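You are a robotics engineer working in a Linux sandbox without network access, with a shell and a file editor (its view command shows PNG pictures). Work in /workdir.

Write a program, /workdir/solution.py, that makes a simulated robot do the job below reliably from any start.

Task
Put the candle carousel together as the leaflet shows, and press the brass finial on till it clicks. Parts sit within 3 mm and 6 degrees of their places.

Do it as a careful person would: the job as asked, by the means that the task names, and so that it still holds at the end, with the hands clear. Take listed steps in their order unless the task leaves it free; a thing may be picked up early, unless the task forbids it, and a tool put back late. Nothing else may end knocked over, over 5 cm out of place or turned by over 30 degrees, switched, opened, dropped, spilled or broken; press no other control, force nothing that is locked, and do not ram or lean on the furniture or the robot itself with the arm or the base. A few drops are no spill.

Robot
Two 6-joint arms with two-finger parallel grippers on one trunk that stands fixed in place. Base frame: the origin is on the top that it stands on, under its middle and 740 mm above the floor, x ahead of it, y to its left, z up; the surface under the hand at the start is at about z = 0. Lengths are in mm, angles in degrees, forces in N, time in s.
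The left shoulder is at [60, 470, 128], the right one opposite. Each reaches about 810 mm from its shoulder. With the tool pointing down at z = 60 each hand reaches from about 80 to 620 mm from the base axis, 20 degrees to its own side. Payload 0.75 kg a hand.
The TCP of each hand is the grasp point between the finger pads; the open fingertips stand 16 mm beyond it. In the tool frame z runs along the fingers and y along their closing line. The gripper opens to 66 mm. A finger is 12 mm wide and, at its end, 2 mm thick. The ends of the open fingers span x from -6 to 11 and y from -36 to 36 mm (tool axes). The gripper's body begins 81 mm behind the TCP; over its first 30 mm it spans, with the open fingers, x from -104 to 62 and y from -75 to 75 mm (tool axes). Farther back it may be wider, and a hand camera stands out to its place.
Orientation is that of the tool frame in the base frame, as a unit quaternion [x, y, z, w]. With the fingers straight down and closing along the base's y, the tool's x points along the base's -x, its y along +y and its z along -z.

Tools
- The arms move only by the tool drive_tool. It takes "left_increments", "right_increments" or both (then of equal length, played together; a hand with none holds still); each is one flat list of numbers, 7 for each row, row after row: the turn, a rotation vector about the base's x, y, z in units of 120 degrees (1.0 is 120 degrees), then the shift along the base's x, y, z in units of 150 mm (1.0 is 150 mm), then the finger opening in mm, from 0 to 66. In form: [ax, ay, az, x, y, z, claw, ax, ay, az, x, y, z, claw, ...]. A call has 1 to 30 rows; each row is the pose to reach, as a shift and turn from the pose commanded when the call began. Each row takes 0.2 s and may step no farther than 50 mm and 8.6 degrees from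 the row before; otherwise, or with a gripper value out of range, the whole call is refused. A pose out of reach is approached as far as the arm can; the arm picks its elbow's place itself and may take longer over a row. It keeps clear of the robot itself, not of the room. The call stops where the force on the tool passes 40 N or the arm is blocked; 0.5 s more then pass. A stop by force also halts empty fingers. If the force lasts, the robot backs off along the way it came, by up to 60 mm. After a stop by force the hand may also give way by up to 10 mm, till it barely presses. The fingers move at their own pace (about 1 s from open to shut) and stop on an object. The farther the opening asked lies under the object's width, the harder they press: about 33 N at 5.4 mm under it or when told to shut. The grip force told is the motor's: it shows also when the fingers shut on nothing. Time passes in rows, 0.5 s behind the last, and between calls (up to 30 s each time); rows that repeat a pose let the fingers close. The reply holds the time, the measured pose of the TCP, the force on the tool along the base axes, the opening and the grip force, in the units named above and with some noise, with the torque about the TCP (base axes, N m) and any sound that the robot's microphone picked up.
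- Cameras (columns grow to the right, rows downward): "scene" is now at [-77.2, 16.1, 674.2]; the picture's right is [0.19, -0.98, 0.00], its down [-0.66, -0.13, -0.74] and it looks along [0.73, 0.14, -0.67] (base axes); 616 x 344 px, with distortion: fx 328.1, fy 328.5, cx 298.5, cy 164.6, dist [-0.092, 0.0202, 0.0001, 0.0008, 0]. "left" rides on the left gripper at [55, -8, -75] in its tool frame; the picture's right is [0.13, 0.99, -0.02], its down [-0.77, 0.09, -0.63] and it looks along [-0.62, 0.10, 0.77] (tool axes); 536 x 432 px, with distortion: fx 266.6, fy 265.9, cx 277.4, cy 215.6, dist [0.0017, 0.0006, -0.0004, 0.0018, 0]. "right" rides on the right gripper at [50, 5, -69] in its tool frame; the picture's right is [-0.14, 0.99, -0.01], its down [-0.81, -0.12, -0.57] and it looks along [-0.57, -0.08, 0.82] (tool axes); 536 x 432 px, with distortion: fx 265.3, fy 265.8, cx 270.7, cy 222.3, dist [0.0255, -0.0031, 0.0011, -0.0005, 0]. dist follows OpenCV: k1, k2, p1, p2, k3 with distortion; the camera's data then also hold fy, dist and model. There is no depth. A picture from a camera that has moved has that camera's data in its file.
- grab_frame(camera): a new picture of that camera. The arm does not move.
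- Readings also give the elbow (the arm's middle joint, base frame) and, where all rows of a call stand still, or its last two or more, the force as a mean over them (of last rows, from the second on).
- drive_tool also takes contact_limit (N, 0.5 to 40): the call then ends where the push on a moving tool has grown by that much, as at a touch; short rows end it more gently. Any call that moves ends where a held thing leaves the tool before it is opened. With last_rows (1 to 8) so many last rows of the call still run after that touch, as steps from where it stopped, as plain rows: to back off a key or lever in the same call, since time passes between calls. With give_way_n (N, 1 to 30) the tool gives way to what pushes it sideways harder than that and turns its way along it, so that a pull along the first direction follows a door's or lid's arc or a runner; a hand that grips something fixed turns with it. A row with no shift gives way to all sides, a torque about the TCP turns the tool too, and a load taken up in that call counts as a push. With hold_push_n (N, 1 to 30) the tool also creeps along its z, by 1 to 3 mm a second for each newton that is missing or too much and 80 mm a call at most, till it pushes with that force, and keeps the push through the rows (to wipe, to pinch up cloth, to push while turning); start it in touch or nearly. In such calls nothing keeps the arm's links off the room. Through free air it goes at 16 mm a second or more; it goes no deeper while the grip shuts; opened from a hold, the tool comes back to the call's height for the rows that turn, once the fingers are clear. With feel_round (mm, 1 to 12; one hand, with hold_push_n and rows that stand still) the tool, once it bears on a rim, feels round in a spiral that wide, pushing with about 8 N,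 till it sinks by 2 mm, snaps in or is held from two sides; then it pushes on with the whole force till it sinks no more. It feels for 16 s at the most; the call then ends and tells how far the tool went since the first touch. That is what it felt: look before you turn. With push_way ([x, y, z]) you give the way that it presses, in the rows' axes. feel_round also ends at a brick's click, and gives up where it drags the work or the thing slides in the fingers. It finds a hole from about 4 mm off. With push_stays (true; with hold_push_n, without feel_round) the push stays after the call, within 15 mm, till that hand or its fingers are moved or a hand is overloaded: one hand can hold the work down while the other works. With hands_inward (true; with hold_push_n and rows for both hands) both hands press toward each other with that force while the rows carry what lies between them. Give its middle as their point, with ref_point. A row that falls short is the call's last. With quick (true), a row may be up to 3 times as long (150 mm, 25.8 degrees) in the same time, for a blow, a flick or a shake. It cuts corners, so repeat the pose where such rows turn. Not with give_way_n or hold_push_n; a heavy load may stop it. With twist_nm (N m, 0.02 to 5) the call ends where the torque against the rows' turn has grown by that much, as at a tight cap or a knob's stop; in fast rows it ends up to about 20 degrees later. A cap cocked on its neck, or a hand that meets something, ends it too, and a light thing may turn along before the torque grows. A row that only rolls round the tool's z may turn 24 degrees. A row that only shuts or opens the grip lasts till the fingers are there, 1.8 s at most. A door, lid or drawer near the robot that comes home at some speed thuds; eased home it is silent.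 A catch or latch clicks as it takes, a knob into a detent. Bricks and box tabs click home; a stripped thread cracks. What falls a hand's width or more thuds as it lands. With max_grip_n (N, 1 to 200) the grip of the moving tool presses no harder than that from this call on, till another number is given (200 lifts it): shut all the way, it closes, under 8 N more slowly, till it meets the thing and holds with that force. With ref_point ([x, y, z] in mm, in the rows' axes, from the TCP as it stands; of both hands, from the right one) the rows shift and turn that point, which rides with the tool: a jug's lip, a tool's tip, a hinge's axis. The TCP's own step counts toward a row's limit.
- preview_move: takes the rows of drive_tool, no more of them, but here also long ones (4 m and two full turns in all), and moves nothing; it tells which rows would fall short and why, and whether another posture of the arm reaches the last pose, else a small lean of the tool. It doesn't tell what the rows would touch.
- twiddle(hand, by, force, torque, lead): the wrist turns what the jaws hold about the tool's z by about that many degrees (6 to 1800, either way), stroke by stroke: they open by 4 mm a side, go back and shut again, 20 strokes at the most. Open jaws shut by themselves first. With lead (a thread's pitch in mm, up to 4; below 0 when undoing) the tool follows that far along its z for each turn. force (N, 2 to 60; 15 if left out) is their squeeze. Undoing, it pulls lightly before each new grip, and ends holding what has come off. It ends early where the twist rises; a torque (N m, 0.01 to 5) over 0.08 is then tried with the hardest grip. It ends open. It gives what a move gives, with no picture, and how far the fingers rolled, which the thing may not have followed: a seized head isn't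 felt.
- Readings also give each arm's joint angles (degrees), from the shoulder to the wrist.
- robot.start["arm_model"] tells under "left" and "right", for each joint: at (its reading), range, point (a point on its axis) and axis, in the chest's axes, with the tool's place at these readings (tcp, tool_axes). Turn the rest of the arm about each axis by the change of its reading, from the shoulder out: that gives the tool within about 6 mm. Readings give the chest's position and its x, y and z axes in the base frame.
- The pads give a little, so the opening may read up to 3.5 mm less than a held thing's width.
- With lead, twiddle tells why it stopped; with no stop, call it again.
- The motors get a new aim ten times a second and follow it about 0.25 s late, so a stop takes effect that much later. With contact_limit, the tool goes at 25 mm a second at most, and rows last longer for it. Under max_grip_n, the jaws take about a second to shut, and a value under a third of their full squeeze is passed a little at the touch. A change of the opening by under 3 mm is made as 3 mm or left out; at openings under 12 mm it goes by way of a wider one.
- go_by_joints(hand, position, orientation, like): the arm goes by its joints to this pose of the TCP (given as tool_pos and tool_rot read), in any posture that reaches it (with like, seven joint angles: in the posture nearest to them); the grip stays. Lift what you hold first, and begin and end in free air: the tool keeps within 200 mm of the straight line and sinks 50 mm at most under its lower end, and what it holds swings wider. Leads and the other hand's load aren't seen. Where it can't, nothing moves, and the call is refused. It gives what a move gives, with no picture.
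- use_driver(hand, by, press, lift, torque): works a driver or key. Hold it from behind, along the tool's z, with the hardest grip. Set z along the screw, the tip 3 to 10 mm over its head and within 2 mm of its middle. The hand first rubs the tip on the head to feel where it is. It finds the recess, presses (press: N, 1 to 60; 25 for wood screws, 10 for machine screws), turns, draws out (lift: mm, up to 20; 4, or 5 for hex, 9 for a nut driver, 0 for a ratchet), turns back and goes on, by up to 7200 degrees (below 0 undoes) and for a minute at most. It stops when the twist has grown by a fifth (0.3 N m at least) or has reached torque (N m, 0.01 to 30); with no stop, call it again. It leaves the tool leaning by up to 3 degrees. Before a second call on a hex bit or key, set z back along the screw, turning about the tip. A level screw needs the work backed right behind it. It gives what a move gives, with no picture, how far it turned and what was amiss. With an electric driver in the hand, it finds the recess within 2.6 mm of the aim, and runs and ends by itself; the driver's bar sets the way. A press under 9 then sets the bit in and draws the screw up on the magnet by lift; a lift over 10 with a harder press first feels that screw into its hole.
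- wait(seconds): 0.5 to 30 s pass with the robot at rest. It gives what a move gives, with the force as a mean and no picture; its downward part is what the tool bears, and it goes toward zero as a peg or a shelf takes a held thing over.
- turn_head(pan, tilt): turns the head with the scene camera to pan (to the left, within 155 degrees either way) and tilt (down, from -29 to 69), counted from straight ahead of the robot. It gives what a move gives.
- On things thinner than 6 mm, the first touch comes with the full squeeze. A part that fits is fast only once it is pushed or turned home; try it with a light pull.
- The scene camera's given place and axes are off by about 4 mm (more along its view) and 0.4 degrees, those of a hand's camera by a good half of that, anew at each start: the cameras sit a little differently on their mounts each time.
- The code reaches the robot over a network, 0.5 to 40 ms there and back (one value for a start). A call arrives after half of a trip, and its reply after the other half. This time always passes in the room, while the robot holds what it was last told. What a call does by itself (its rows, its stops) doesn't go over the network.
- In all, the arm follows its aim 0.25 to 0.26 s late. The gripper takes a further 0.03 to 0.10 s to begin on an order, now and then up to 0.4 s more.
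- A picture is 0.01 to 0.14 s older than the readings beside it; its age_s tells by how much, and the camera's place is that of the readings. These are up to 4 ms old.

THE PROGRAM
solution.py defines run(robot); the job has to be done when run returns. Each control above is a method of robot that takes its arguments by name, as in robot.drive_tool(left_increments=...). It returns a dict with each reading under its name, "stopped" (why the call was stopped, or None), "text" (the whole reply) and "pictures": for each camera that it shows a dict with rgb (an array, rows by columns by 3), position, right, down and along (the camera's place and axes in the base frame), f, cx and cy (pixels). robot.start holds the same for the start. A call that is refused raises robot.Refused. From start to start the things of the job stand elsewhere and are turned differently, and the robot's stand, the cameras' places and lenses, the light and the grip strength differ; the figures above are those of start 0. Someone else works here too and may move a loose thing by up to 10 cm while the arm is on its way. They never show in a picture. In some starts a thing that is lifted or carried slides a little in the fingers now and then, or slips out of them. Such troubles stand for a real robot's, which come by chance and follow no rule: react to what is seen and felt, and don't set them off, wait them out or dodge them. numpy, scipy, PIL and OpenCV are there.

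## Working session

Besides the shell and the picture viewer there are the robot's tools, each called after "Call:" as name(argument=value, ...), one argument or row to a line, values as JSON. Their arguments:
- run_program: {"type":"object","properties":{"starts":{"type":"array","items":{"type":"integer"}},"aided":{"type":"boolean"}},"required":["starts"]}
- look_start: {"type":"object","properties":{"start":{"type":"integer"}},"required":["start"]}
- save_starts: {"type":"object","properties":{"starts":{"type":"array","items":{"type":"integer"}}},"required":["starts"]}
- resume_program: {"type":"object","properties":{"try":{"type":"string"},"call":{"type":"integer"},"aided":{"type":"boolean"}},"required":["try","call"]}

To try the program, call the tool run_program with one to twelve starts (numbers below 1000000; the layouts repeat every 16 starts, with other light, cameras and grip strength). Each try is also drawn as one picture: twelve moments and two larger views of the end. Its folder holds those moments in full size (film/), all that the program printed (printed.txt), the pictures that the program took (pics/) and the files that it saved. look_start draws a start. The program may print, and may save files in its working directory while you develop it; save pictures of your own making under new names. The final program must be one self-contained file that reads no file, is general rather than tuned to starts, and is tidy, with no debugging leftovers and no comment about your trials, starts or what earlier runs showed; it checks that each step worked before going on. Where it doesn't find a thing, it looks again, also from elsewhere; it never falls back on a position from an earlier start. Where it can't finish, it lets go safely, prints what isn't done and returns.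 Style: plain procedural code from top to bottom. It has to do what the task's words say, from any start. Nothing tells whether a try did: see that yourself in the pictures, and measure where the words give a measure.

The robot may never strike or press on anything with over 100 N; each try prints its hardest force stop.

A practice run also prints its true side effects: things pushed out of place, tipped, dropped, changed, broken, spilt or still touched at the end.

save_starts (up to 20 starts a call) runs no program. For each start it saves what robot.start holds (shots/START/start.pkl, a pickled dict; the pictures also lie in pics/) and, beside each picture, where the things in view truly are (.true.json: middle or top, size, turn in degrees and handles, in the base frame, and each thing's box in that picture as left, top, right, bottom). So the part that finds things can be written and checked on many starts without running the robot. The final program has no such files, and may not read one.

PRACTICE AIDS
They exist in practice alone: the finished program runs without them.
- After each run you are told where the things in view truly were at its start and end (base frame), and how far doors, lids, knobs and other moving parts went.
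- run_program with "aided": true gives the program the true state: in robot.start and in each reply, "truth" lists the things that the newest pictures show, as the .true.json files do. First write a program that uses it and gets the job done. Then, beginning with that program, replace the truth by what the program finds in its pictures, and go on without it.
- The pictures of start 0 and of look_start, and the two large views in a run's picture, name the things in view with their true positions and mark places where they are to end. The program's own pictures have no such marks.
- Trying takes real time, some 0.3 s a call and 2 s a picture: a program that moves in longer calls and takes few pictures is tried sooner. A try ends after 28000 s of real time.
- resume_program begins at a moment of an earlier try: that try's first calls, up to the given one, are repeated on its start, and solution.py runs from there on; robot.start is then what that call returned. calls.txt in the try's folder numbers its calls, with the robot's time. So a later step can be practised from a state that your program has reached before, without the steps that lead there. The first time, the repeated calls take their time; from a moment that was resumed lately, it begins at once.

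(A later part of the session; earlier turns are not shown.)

View /workdir/tmp/a.png

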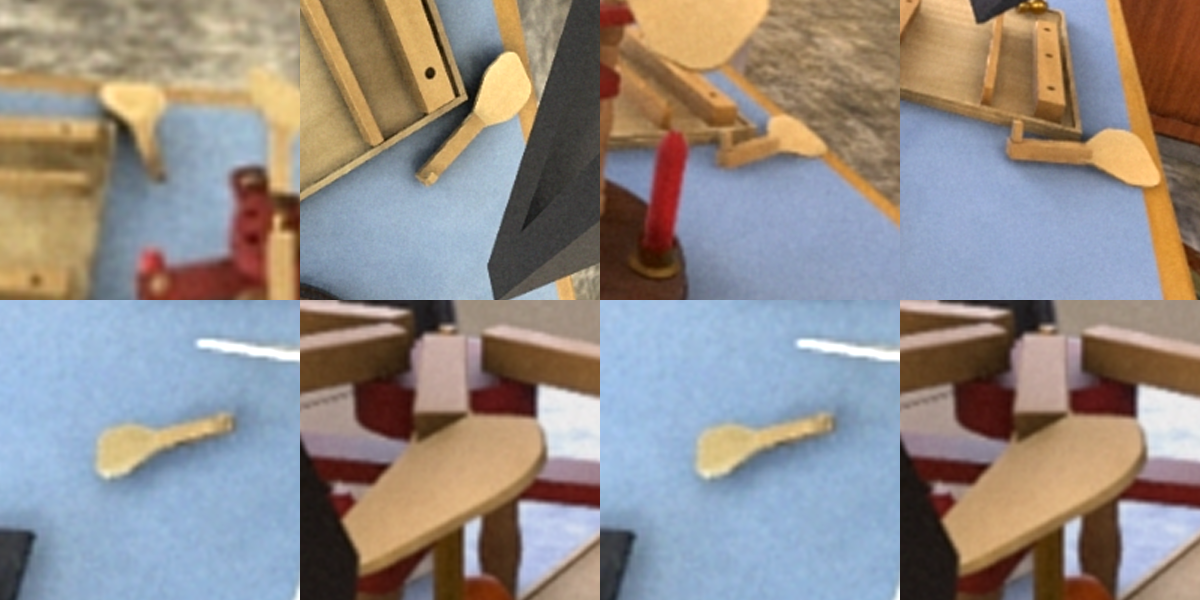

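```bash
cd /workdir && ls && wc -l dev/src/*
```

```text
dev
pics
runs
shots
solution.py
start0
tmp
    81 dev/src/10_geometry.py
   122 dev/src/20_shapes.py
   128 dev/src/25_parts.py
   112 dev/src/30_kinematics.py
   168 dev/src/40_estimate.py
   213 dev/src/50_seeing.py
   244 dev/src/60_search.py
   100 dev/src/70_room.py
   162 dev/src/75_motion.py
   303 dev/src/80_looking.py
   282 dev/src/85_plans.py
   293 dev/src/90_task.py
  2208 total
```

```bash
cd /workdir && cat dev/src/90_task*
```

```text
# ---------------------------------------------------------------- the steps of the job

def raised(pose, height):
    return shift(Z * height) @ pose


def make_way(world, arm, postures):
    """Parks the other arm if it is near any of the postures."""
    room, other = surroundings(world, world.bodies, floor=-500), partner(world, arm)
    room.company = [posture(other)]
    if clearance(room, arm, np.array(postures), FIST).min() < ROOMY:
        park(world, other)


def fetch(world, name):
    """Takes up a part of that name."""
    pick = plan_pick(world, name)
    arm, part, planned = pick.arm, pick.part, place_of(pick.part)
    note("PICK", name, arm.name, planned[:3, 3].round(), pick.cost, pick.joints.round(), "tilt", angle(pick.grip[:3, 2], -Z), apply(pick.grip, PAD), pick.opening, pick.gate.tightest, pick.gate.free)  # DEV
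    tool, spot = planned @ pick.grip, apply(pick.grip, PAD)
    make_way(world, arm, [pick.gate.joints, pick.joints])
    open_hand(world, arm, pick.opening)
    travel(world, arm, pick.gate.joints)
    part.setbacks += 1
    for doubt, least in ((3, max(0.3, 0.45 - 0.03 * part.setbacks)), (1, 0.2)):
        loosen(world, part, doubt, doubt)
        if not track(world, part, [take_view(world, arm)], least):
            snapshot(world, "lost", world.views[-1:], part)  # DEV
            forget(world, part)
            raise Trouble(f"the {name} is not where it was")
        snapshot(world, "pick", world.views[-1:], part)  # DEV
        if norm(apply(place_of(part), spot) - apply(planned, spot)) > 9 or angle(place_of(part)[:3, 2], planned[:3, 2]) > 12:
            return
        goal = shift(apply(place_of(part), spot) - apply(planned, spot)) @ tool
        if doubt > 1:
            glide(world, arm, shift(6 * unit(place_of(arm.hand)[:3, 3] - goal[:3, 3]) + 2 * Z) @ goal)
    glide(world, arm, goal, 4)
    line_up(world, arm, goal, PAD, 0.8)
    set_claw(world, arm, 0)
    note("gap", arm.gap, width_of(world, name))  # DEV
    if not width_of(world, name) / 2 < arm.gap < width_of(world, name) + (3 if pick.seat else 20):
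        set_claw(world, arm, pick.opening)
        forget(world, part)
        raise Trouble(f"the fingers missed the {name}")
    attach(world, part, arm.hand)
    arm.load, arm.held_gap, part.seat, part.misses = part, arm.gap, None, 0
    glide(world, arm, raised(place_of(arm.hand), 22), 4, freely=False)
    back_out(world, arm)


def release(world, arm, carrier):
    part, arm.load = arm.load, None
    attach(world, part, carrier)
    loosen(world, part, 1.5, 3)
    set_claw(world, arm, arm.gap + 14)
    back_out(world, arm)


def look_at_work(world, arm):
    """Measures the held part and the carousel with both hands' cameras."""
    views = [take_view(world, each) for each in world.arms]
    track_carousel(world, views)
    found = track_load(world, arm, views)
    snapshot(world, "work", views, arm.load)  # DEV
    if not found:
        raise Trouble(f"the {arm.load.name} is not seen in the hand")


def tool_for(arm, seat, height):
    """The tool's pose that holds the part so high over its seat; a round part is held from the side that was planned."""
    pose = seat_pose(seat) @ shift(Z * height)
    if HOLDS[arm.load.name][1] is ROUND:
        pose = pose @ turn(Z, heading((inverse(pose) @ tool_at(arm, seat.joints) @ arm.load.pose)[:3, 0]))
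    tool = pose @ inverse(arm.load.pose)
    if norm(untwist(inverse(tool) @ tool_at(arm, seat.joints))[3:]) > 30 * DEG:
        raise Trouble(f"the {arm.load.name} or its seat has turned")
    return tool


def enter(world, arm, seat, mouth):
    """Lines the part up just over the mouth of its seat, and dips it in by the shoulder alone, which keeps it on its line."""
    part = arm.load
    for offset in (0 * Z, 0 * Z, *spokes(3) * 0.4, 0 * Z, *spokes(4) * 0.8):
        if abs(height_over(seat, part) - mouth - 5) > 2:
            glide(world, arm, tool_for(arm, seat, mouth + 5), 4)
        look_at_work(world, arm)
        joints = joints_for(arm, shift(offset) @ tool_for(arm, seat, mouth - 0.5), bend_of(posture(arm)))
        if not np.isfinite(joints).all():
            break
        upward = np.eye(6)[1] / levers(arm, joints, place_of(part)[:3, 3])[2, 1] / DEG
        line_up(world, arm, tool_at(arm, joints + 4.5 * upward), part.pose[:3, 3], 0.3)
        for depth in (4, 6, 10) if part.name == "candle" else (4, 5.5):
            follow(world, arm, posture(arm) - np.outer((0.5, 1), upward * (height_over(seat, part) - mouth + depth)), freely=False)
            note("enter", offset, (inverse(seat_pose(seat)) @ place_of(part))[:3, 3] - Z * mouth, "F", world.reply[arm.name + "_contact_force"])  # DEV
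            if height_over(seat, part) < mouth - 3:
                look_at_work(world, arm)
                note("entered", (inverse(seat_pose(seat)) @ place_of(part))[:3, 3] - Z * mouth, angle(seat_pose(seat)[:3, 2], place_of(part)[:3, 2]))  # DEV
                if height_over(seat, part) < mouth - 2:
                    return
                break
        glide(world, arm, raised(place_of(arm.hand), 6), 3, freely=False)
    raise Trouble(f"the {part.name} did not go into its seat")


def sink(world, arm, seat, height):
    """Slides the part down its seat's axis to that height."""
    tool = place_of(arm.hand)
    glide(world, arm, shift(seat_pose(seat)[:3, 2] * (height - height_over(seat, arm.load))) @ tool, 4, freely=False)


def insert(world, arm, seat):
    """Puts the held part into its seat and pushes it home."""
    part = arm.load
    hover = joints_for(arm, tool_for(arm, seat, seat.depth + 5), bend_of(seat.joints))
    points = apply(seat_pose(seat) @ shift(Z * (seat.depth + 5)), np.vstack([some(part.shape.skin, 30), spokes(30) * 9]))
    watch(world, arm, [seat.gate.joints, seat.joints, hover], points, 170)
    track_carousel(world, [take_view(world, partner(world, arm))])
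    travel(world, arm, seat.gate.joints)
    look_at_work(world, arm)
    glide(world, arm, tool_for(arm, seat, seat.depth + 12))
    enter(world, arm, seat, seat.depth)
    if part.name == "cross":  # it goes on over the spindle's shoulder, then onto the pillars' pegs
        enter(world, arm, seat, 21.2 * world.size)
        enter(world, arm, seat, 12 * world.size)
    sink(world, arm, seat, -1.5)
    for force in (8, 14, 20, 26, 32) if part.name == "finial" else (3, 6, 10, 13, 16):
        look_at_work(world, arm)
        note("sunk", (inverse(seat_pose(seat)) @ place_of(part))[:3, 3], "F", world.reply[arm.name + "_contact_force"])  # DEV
        if world.clicked if part.name == "finial" else height_over(seat, part) < 1:
            break
        press(world, arm, place_of(part)[:3, 3], -force * Z)
    press(world, arm, place_of(part)[:3, 3], -1.5 * Z)


def deliver(world, arm):
    """Puts the held part in its place, or else lays it down for a better grip."""
    part = arm.load
    track_load(world, arm, [take_view(world, arm)])
    snapshot(world, "held", world.views[-1:], part)  # DEV
    seat = plan_place(world, arm)
    note("PLACE", part.name, seat.carrier.name, seat_pose(seat)[:3, 3].round(), seat.cost, seat.joints.round(), seat.gate.tightest, seat.gate.free)  # DEV
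    part.misses += 1
    world.clicked = False
    if seat.depth:
        insert(world, arm, seat)
    else:
        make_way(world, arm, [seat.gate.joints, seat.joints])
        travel(world, arm, seat.gate.joints)
        glide(world, arm, tool_for(arm, seat, 12))
        sink(world, arm, seat, 0.5)
    release(world, arm, seat.carrier)
    views = [take_view(world, each) for each in (world.arms if seat.depth else [arm])]
    if seat.depth:
        track_carousel(world, views)
    found = track(world, part, views, 0.25 if seat.depth else 0.7 * CLARITY[part.name])
    snapshot(world, "placed", views, part)  # DEV
    if not found:
        forget(world, part)
        raise Trouble(f"the {part.name} is not where it was put")
    if seat.depth:
        settle(world, part, views, 1.4 if part.name == "candle" and part.setbacks < 3 else 2)
    note("PLACED", part.name, bool(part.seat))  # DEV


def lead(world, plan):
    """Slides or turns the base, or turns the hub, as planned."""
    body, planned = plan.body, place_of(plan.body)
    note("TURN", body.name, heading(plan.sweep[-1][:3, 0]), (plan.sweep[-1] @ planned - planned)[:2, 3].round(), plan.cost, [(way.arm.name, way.path[0].round(), way.path[-1].round()) for way in plan.ways])  # DEV
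    first = plan.ways[0]
    if body.name == "hub":
        watch(world, first.arm, [first.gate.joints, *first.path[::4]], apply(planned, spokes(24) * 80 + Z * 30), 220)
    else:
        make_way(world, first.arm, [first.gate.joints])
    for way in plan.ways:
        open_hand(world, way.arm, plan.opening)
        travel(world, way.arm, way.gate.joints)
    track_carousel(world, [take_view(world, arm) for arm in world.arms])
    moved = place_of(body) @ inverse(planned)
    if any(norm((moved @ way.tool - way.tool)[:3, 3]) > 7 for way in plan.ways):
        return
    for way in plan.ways:
        glide(world, way.arm, moved @ way.tool, 6)
        line_up(world, way.arm, moved @ way.tool, PAD, 1)
    if body.name == "base":
        for arm in world.arms:
            set_claw(world, arm, 0)
        note("gap", [arm.gap for arm in world.arms])  # DEV
    try:
        if min(arm.gap for arm in world.arms) < 8:
            raise Trouble("the fingers missed a cup")
        play(world, [(way.arm, aim_for(way.arm, way.path + posture(way.arm) - way.path[0], np.sign(np.gradient(way.path, axis=0))))
                     for way in plan.ways])
        note("swept", [(posture(way.arm) - way.path[-1], world.reply[way.arm.name + "_contact_force"], way.arm.gap) for way in plan.ways])  # DEV
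        body.pose = inverse(place_of(body.parent)) @ plan.sweep[-1] @ place_of(body)
    finally:
        for way in plan.ways:
            set_claw(world, way.arm, plan.opening)
    loosen(world, world.bodies[0], (5, 5, 0), (0, 0, 5))
    track_carousel(world, [take_view(world, arm) for arm in (*world.arms, None)])
    snapshot(world, "turned", world.views[-3:], body)  # DEV
    note("led", untwist(inverse(plan.sweep[-1] @ planned) @ place_of(body)) / errors(1, 1))  # DEV
    for way in plan.ways:
        back_out(world, way.arm)


def due(world):
    """The name of the next part to be fitted, if any."""
    return next((part.name for part in world.parts if not part.seat), None)


def next_step(world, name):
    """Does the next thing that is needed to fit a part of that name."""
    if holding := [arm for arm in world.arms if arm.load]:
        deliver(world, holding[0])
    elif not loose(world, name):
        raise Trouble(f"the {name} was not found")
    elif plan := plan_preparation(world, name):
        lead(world, plan)
    else:
        fetch(world, name)


def clear_hands(world):
    for arm in (*world.arms, world.arms[0]):
        with suppress(Trouble, world.robot.Refused):
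            park(world, arm)


def take_stock(world):
    """Looks everything over, from more and more places while something is missing."""
    clear_hands(world)
    for count in (4, 6, 6):
        survey(world, count, [middle_of(world.bodies[0]), *likely_places(world)])
        if all(body.known for body in world.bodies):
            break


def get_bearings(robot):
    """Finds the arms' errors and all the things; begins anew if the base is moved meanwhile."""
    for attempt in range(5):
        world = new_world(robot, attempt)
        try:
            calibrate(world)
            survey(world, 15)
            return world
        except (Trouble, robot.Refused) as trouble:
            print(f"Starting over, as {trouble}.")
    clear_hands(world)


def assemble(world):
    """Works through the steps while they lead anywhere. Takes stock after every trouble, before the cross and at the end."""
    unsure, most, troubles = not all(body.known for body in world.bodies), 0, 0
    for _ in range(200):
        try:
            checkpoint(world)  # DEV
            if unsure:
                take_stock(world)
            name = due(world)
            if name is None:
                return
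            next_step(world, name)
            unsure = due(world) != name and due(world) in ("cross", None)
        except (Trouble, world.robot.Refused) as trouble:
            print(f"Looking again, as {trouble}.")
            note("TROUBLE", trouble)  # DEV
            dump(world, "trouble")  # DEV
            unsure, troubles = True, troubles + 1
            if troubles > 8:
                return
        if len(fitted(world)) > most:
            most, troubles = len(fitted(world)), 0


def run(robot):
    robot = watched(robot)  # DEV
    world = get_bearings(robot)
    if world is None:
        print("Nothing is done: the carousel's base was not found.")
        return
    assemble(world)
    for arm in world.arms * 2:
        if arm.load:
            arm.load.misses = 3
            with suppress(Trouble, robot.Refused):
                deliver(world, arm)
    clear_hands(world)
    note("END", [(p.name, height_over(p.seat, p).round(1), skew_in(p.seat, p).round(1)) for p in fitted(world)])  # DEV
    dump(world, "end")  # DEV
    missing = [part.name for part in world.parts if not part.seat]
    print(f"Not fitted: {', '.join(missing)}." if missing else "The carousel is complete and the finial has clicked.")
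```

```bash
cd /workdir && cat dev/src/80_looking*
```

```text
# ---------------------------------------------------------------- looking

def take_view(world, arm):
    """A new picture from a hand's camera, or from the head's if no arm is given."""
    camera = arm.name if arm else "scene"
    view = new_view(world, world.robot.grab_frame(camera=camera)["pictures"][camera], arm)
    if arm and arm.gap > 65 and not arm.fingers.known:
        arm.fingers.known = track(world, arm.fingers, [view], 0.5)
    return view


def track(world, thing, views, least=0.33):
    """Refines a thing's pose from the views, if it shows in them about where it is thought to be.

    Only its peg tells which way up a vane is, and only its tip a lying candle, so both ways are tried."""
    match = fit(world, thing, views)
    if not thing.seat and (thing.name == "vane" or thing.name == "candle" and place_of(thing)[2, 2] < 0.7):
        turn_over(world, thing)
        twin = fit(world, thing, views)
        note("twin", thing.name, twin.quality - match.quality)  # DEV
        if twin.quality > match.quality + 0.015:
            match = twin
        else:
            turn_over(world, thing)
    found = match.quality * match.count / (match.count + 8) > least
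    before = place_of(thing)  # DEV
    if found:
        adopt(world, match)
    note("track", thing.name, found, match.quality, match.count, untwist(inverse(before) @ place_of(thing)) / errors(1, 1))  # DEV
    return found


def viewpoint(world, room, arm, points, wants, distance, liking, screen=None):
    """The posture from which an arm's camera sees most of what is wanted, and how well it sees each point.

    liking rates places for the camera; the screen is more balls that will be in the way."""
    random, count = world.random, 5000
    targets = points[random.choice(len(points), count, p=wants / wants.sum())]
    tools = pointing(heading(targets - SHOULDERS[arm.name]) + random.uniform(-70, 70, count),
                     random.uniform(-10, 75, count), random.normal(0, 60, count))
    sights = unit(random.uniform((-0.4, -0.4, 1), (0.4, 0.3, 1), (count, 3))) * random.uniform(1, 1.6, (count, 1)) * distance
    tools[:, :3, 3] = targets - (tools @ arm.camera.pose @ shift(sights))[:, :3, 3]
    joints = joints_for(arm, tools, 1)
    joints = np.vstack([posture(arm), joints[(leeway(joints) > 6) & (tools[:, 2, 3] > room.floor + ROOMY + 10)]])
    cameras = tool_at(arm, joints) @ arm.camera.pose
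    local = apply(inverse(cameras), points)
    pixels = project(arm.lens, local)
    seen = read_at(clear_of(arm.lens, carried(inverse(arm.camera.pose), bulk_of(arm, visible_hand))), pixels)
    seen *= in_picture(arm.lens, pixels) * np.minimum(1, distance / norm(local, axis=2)) ** 3
    likes = liking(cameras[:, :3, 3]) * (1 - abs(joints - joints[0]).max(1) / 900) * np.where(np.arange(len(joints)), 1, 1.15)
    batches = np.array_split(np.argsort(-likes * (seen @ wants)), len(joints) // 200 + 1)
    best = Record(merit=0)
    for i in islice((i for batch in batches for i in batch[clearance(room, arm, joints[batch], bulk_of(arm)) >= ROOMY - 1]), 40):
        eye = cameras[i, :3, 3]
        if likes[i] * seen[i] @ wants > best.merit:
            seen[i] *= ~behind_things(world, eye, points + 3 * unit(eye - points), [a.load for a in world.arms])
            if screen is not None:
                seen[i] *= ~behind_balls(screen - [*eye, 0], points - eye)
            best = max(best, Record(merit=likes[i] * seen[i] @ wants, joints=joints[i], seen=seen[i]), key=lambda view: view.merit)
    return best


def look_over(world, spots, wants, count):
    """Pictures from the head and from so many places of the hands, which show the spots as much as each is wanted."""
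    for arm in world.arms:
        park(world, arm)
    views, eyes = [take_view(world, None)], [0 * Z]
    floor = max([0] + [part.shape.corners[:, 2].max() for part in world.parts if not part.known])

    def liking(places):
        return np.tanh(norm(places[:, None] - eyes, axis=2).min(1) / 110) * np.exp(-((places[:, 2] - 250) / 150) ** 2)

    for _ in range(count):
        room, options = surroundings(world, floor=floor), []
        for arm in world.arms:
            room.company = [posture(partner(world, arm))]
            options.append(viewpoint(world, room, arm, spots, wants, 280, liking))
        best = int(options[1].merit > options[0].merit)
        if options[best].merit > 0:
            travel(world, world.arms[best], options[best].joints, floor)
            views.append(take_view(world, world.arms[best]))
            eyes.append(place_of(views[-1])[:3, 3])
            wants = wants * (1 - 0.75 * options[best].seen)
            for body in world.bodies[:3]:
                if body.known:
                    track(world, body, views[-1:], 0.38)
    return views


def calibrate(world):
    """Finds the furniture from the head, then learns each arm's errors from how its camera sees the base."""
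    base = world.bodies[0]
    for arm in world.arms:
        park(world, arm)
    take_readings(world, world.robot.turn_head(pan=world.random.uniform(-3, 3), tilt=50))
    scene = take_view(world, None)
    if not all([find(world, name, [scene], 0.6) for name in ("base", "leaflet")]):
        raise Trouble("the base or the leaflet was not found")
    find_table_edges(world, scene)
    for arm in world.arms:
        rim, eyes = apply(place_of(base), spokes(24) * 100 + Z * 30), [0 * Z]
        for _ in range(3):
            view = viewpoint(world, surroundings(world, floor=180), arm, rim, np.ones(len(rim)), 270, lambda places: np.tanh(
                norm(places[:, None] - eyes, axis=2).min(1) / 120))
            if not view.merit:
                raise Trouble("the base is out of sight")
            travel(world, arm, view.joints, 180)
            if not track(world, base, [take_view(world, arm)], 0.42):
                raise Trouble("the base is not where it was seen")
            eyes.append(place_of(arm.camera)[:3, 3])
        park(world, arm)
    if not track(world, base, [take_view(world, None)], 0.33):
        raise Trouble("the base has moved")


def still_there(world, body, views):
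    """False only if the views show the thing's place well, and not the thing."""
    match = fit(world, body, best_views(world, body, views))
    note("still", body.name, match.quality, match.count)  # DEV
    if match.quality > 0.33:
        adopt(world, match)
    return match.count < 60 or match.quality > (0.36 if body.name == "base" else 0.16 if body.seat else 0.27)


def find_base_again(world, views):
    """The base has been moved, with all that is on it."""
    base, riders = world.bodies[0], fitted(world)
    before = base.pose
    for body in (base, *riders):
        body.known = False
    found = find(world, "base", views, 0.8)
    quarters = round(heading((inverse(base.pose) @ before)[:3, 0]) / 90)
    put(world, base, world.table, base.pose @ turn(Z, 90 * quarters) if found else before, (3, 3, 0), (0, 0, 2))
    for body in (base, *riders):
        body.known = True
    if not (found and track(world, base, best_views(world, base, views))):
        raise Trouble("the base was not found")


def skew_in(seat, part):
    """How far a part is turned from the nearest way in which it fits its seat."""
    return wrap(heading((inverse(seat_pose(seat)) @ place_of(part))[:3, 0]), {"vane": 360, "cross": 90}.get(part.name, 1e-6))


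def height_over(seat, part):
    return (inverse(seat_pose(seat)) @ place_of(part))[2, 3]


def centre_in(world, seat, part, height=0.0, doubt=0.3):
    """Takes a part to be on its seat's axis, but for the play that it has there; a vane hangs in its play."""
    yaw = heading((inverse(seat_pose(seat)) @ place_of(part))[:3, 0]) - skew_in(seat, part)
    lean = 2 if part.name in ("hub", "vane") else 1
    put(world, part, seat.carrier, seat.pose @ shift(Z * height) @ turn(Z, yaw) @ turn(Y, 3 * (part.name == "vane")),
        (0.3, 0.3, doubt), (lean, lean, 3))


def settle(world, part, views, within):
    """Counts a part as fitted if it is so near to the bottom of one of its seats; the finial must have clicked."""
    for seat in free_seats(world, part.name, HOMES):
        off = inverse(seat_pose(seat)) @ place_of(part)
        if norm(off[:3, 3]) < 15: note("settle", part.name, off[:3, 3], angle(off[:3, 2], Z), skew_in(seat, part))  # DEV
        if ((seat.carrier.name == "base" or seat.carrier.seat) and norm(off[:3, 3]) < 6
                and angle(off[:3, 2], Z) < 9 and abs(skew_in(seat, part)) < 14):
            centre_in(world, seat, part, off[2, 3], 2)
            track(world, part, views, 0.25)
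            note("settled", height_over(seat, part))  # DEV
            if height_over(seat, part) < within and (part.name != "finial" or world.clicked):
                part.seat = seat


def examine(world, part, views):
    """Finds which way round a loose part is, and whether it is in its place after all."""
    if part.name in ("pillar", "cross", "hub") and place_of(part)[2, 2] < 0:
        turn_over(world, part)
    if part.name in ("spindle", "hub"):
        find_spin(world, part, views)
    settle(world, part, views, 2.2)


def likely_places(world):
    """Where missing parts were last seen, or else the free seats in their racks."""
    missing = [part for part in world.parts if not part.known]
    return ([middle_of(part) * [1, 1, 0] for part in missing if part.setbacks]
            + [seat_pose(seat)[:3, 3] for part in missing if not part.setbacks for seat in free_seats(world, part.name, RACKS)])


def survey(world, count, hints=()):
    """Looks the table over, above all round the hints; checks what is known, and searches for the rest."""
    spots = np.array(list(product(range(250, 800, 35), range(-600, 601, 35), [20.0])))
    spots[::3, 2] = 90
    spots = spots[room_on_table(world, spots) > 0]
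    wants = np.where(spots[:, 0] > 330, 1, 0.3) + sum(8 * np.exp(-(norm(spots - hint, axis=1) / 130) ** 2) for hint in hints)
    tops = [middle_of(part) + Z * (np.ptp(part.shape.corners[:, 2]) / 2 + 3) for part in fitted(world)]
    unsettle(world)
    views = look_over(world, np.vstack([spots, *tops]), np.r_[wants, [15] * len(tops)], count)
    dump(world, "survey", views)  # DEV
    if not still_there(world, world.bodies[0], views):
        find_base_again(world, views)
    track_rotors(world, views, 180)
    for body in world.bodies[1:]:
        locked = body.seat and body.name in LOCKED_BY and fitted(world, LOCKED_BY[body.name])
        if body.known and body.name != "leaflet" and body.parent.name != "hand" and not locked:
            if not still_there(world, body, views):
                forget(world, body)
            elif body.name in ("pillar", "candle"):
                body.seat = None  # they stay as high as they are left, so their height is measured anew below
    for name in ("pillar tray", "vane tray"):
        find(world, name, views, 0.6)
    for least in (0.9, 0.85, 0.8):
        for name in ("spindle", "cross", "hub", "toadstool", "tree", "candle", "pillar", "vane", "finial"):
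            find(world, name, views, least)
            for part in loose(world, name):
                examine(world, part, best_views(world, part, views))
    snapshot(world, "survey", views)  # DEV


def unsettle(world):
    """Allows that the base has been pushed a little, and that the parts on it have moved within their play."""
    loosen(world, world.bodies[0], (1.5, 1.5, 0), (0, 0, 1))
    for part in fitted(world):
        centre_in(world, part.seat, part)


def find_spin(world, rotor, views, most=180):
    """Turns the base, the spindle or the hub to where the views show its holes and the parts that stand in them."""
    spins = wrap(np.arange(0, 2 * most, 2), 2 * most)
    riders = [part for part in fitted(world) if part.parent is rotor and part.seat.pose[:2, 3].any()]
    leftovers = [unexplained(world, view, [rotor, *riders]) for view in views]
    poses = place_of(rotor) @ turn(Z, spins)
    scores = sum((resemblance(part.shape, poses @ part.pose, leftovers, 3) for part in riders),
                 0.4 * np.maximum(0, hollowness(rotor.shape, poses, leftovers)) - abs(spins) / 1e4)
    note("spin", rotor.name, spins[scores.argmax()], scores.max(), scores[0])  # DEV
    if scores.max() > 1.3 * scores[0] + 0.05 + 0.01 * len(riders):
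        spin = turn(Z, spins[scores.argmax()])
        rotor.pose = rotor.pose @ spin
        for hub in named(world, "hub"):
            if hub.parent is rotor:
                hub.pose = inverse(spin) @ hub.pose
        loosen(world, rotor, 0.3, (0, 0, 3))
        track(world, rotor, views)


def track_rotors(world, views, most):
    """Follows turns of up to so many degrees of the base, and of the spindle and the hub with what rides on them."""
    find_spin(world, world.bodies[0], best_views(world, world.bodies[0], views), most)
    for rotor in fitted(world, "spindle", "hub"):
        track(world, rotor, best_views(world, rotor, views))
        dragged = rotor.name == "spindle" and fitted(world, "hub")
        find_spin(world, rotor, best_views(world, rotor, views), 180 if dragged else most)
        for part in fitted(world, "vane") if rotor.name == "hub" else fitted(world, "toadstool", "tree"):
            track(world, part, best_views(world, part, views))


def track_carousel(world, views):
    """Finds the base and what turns on it anew, after they may have been touched."""
    unsettle(world)
    if not still_there(world, world.bodies[0], views):
        raise Trouble("the base is not where it was")
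    track_rotors(world, views, 30)


def track_load(world, arm, views):
    """Finds how the held part lies in the fingers; it may have slid, come square to the pads, or swung about them."""
    part, held = arm.load, arm.load.pose
    sides = held[:3, FLAT_SIDES[part.name]].T if part.name in FLAT_SIDES else [unit(Y - held[:3, 2] * held[1, 2])]
    squarings = [unit(np.cross(side, Y) * side[1]) * np.arccos(min(1, abs(side[1]))) for side in sides if abs(side[1]) > 0.4]

    def quality(trial):
        squaring, swing, mm = trial
        put(world, part, arm.hand, shift(PAD) @ turn(Y, swing) @ twist([0, 0, 0, *squaring]) @ shift(-PAD) @ held)
        loosen(world, part, mm, 2 * mm, apply(place_of(arm.hand), PAD))
        match = fit(world, part, views)
        return match.quality * match.count / (match.count + 8) - 0.01 * mm - abs(swing) / 1000

    trials = [(squaring * share, 0, mm) for squaring in squarings or [0 * Z]
              for share in np.linspace(0, 1, int(norm(squaring) / DEG / 8) + 1) for mm in (1.5, 5)]
    best = max(trials, key=quality)
    if quality(best) < 0.8 * CLARITY[part.name]:
        quality(max([best, *product(squarings, range(-90, 91, 12), [5])], key=quality))
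    if track(world, part, views, 0.36):
        return True
    put(world, part, arm.hand, held, 2, 4)
    return False


def watch(world, arm, postures, points, distance):
    """Brings the other hand's camera to where it sees the points from the side, clear of the arm's postures."""
    open_hand(world, partner(world, arm))
    room, tool = surroundings(world), tool_at(arm, postures[-1])
    room.company = [posture(arm), *postures]
    middle = points.mean(0)
    own = unit(middle - apply(tool, arm.camera.pose[:3, 3]))

    def liking(places):
        sights = unit(middle - places)
        return (0.2 + norm(np.cross(sights, own), axis=1)) * np.exp(-((sights[:, 2] + 0.55) / 0.6) ** 2)

    view = viewpoint(world, room, partner(world, arm), points, np.ones(len(points)), distance, liking, carried(tool, visible_hand(arm.gap)))
    if not view.merit:
        raise Trouble("the other hand finds no place to watch from")
    travel(world, partner(world, arm), view.joints)
```

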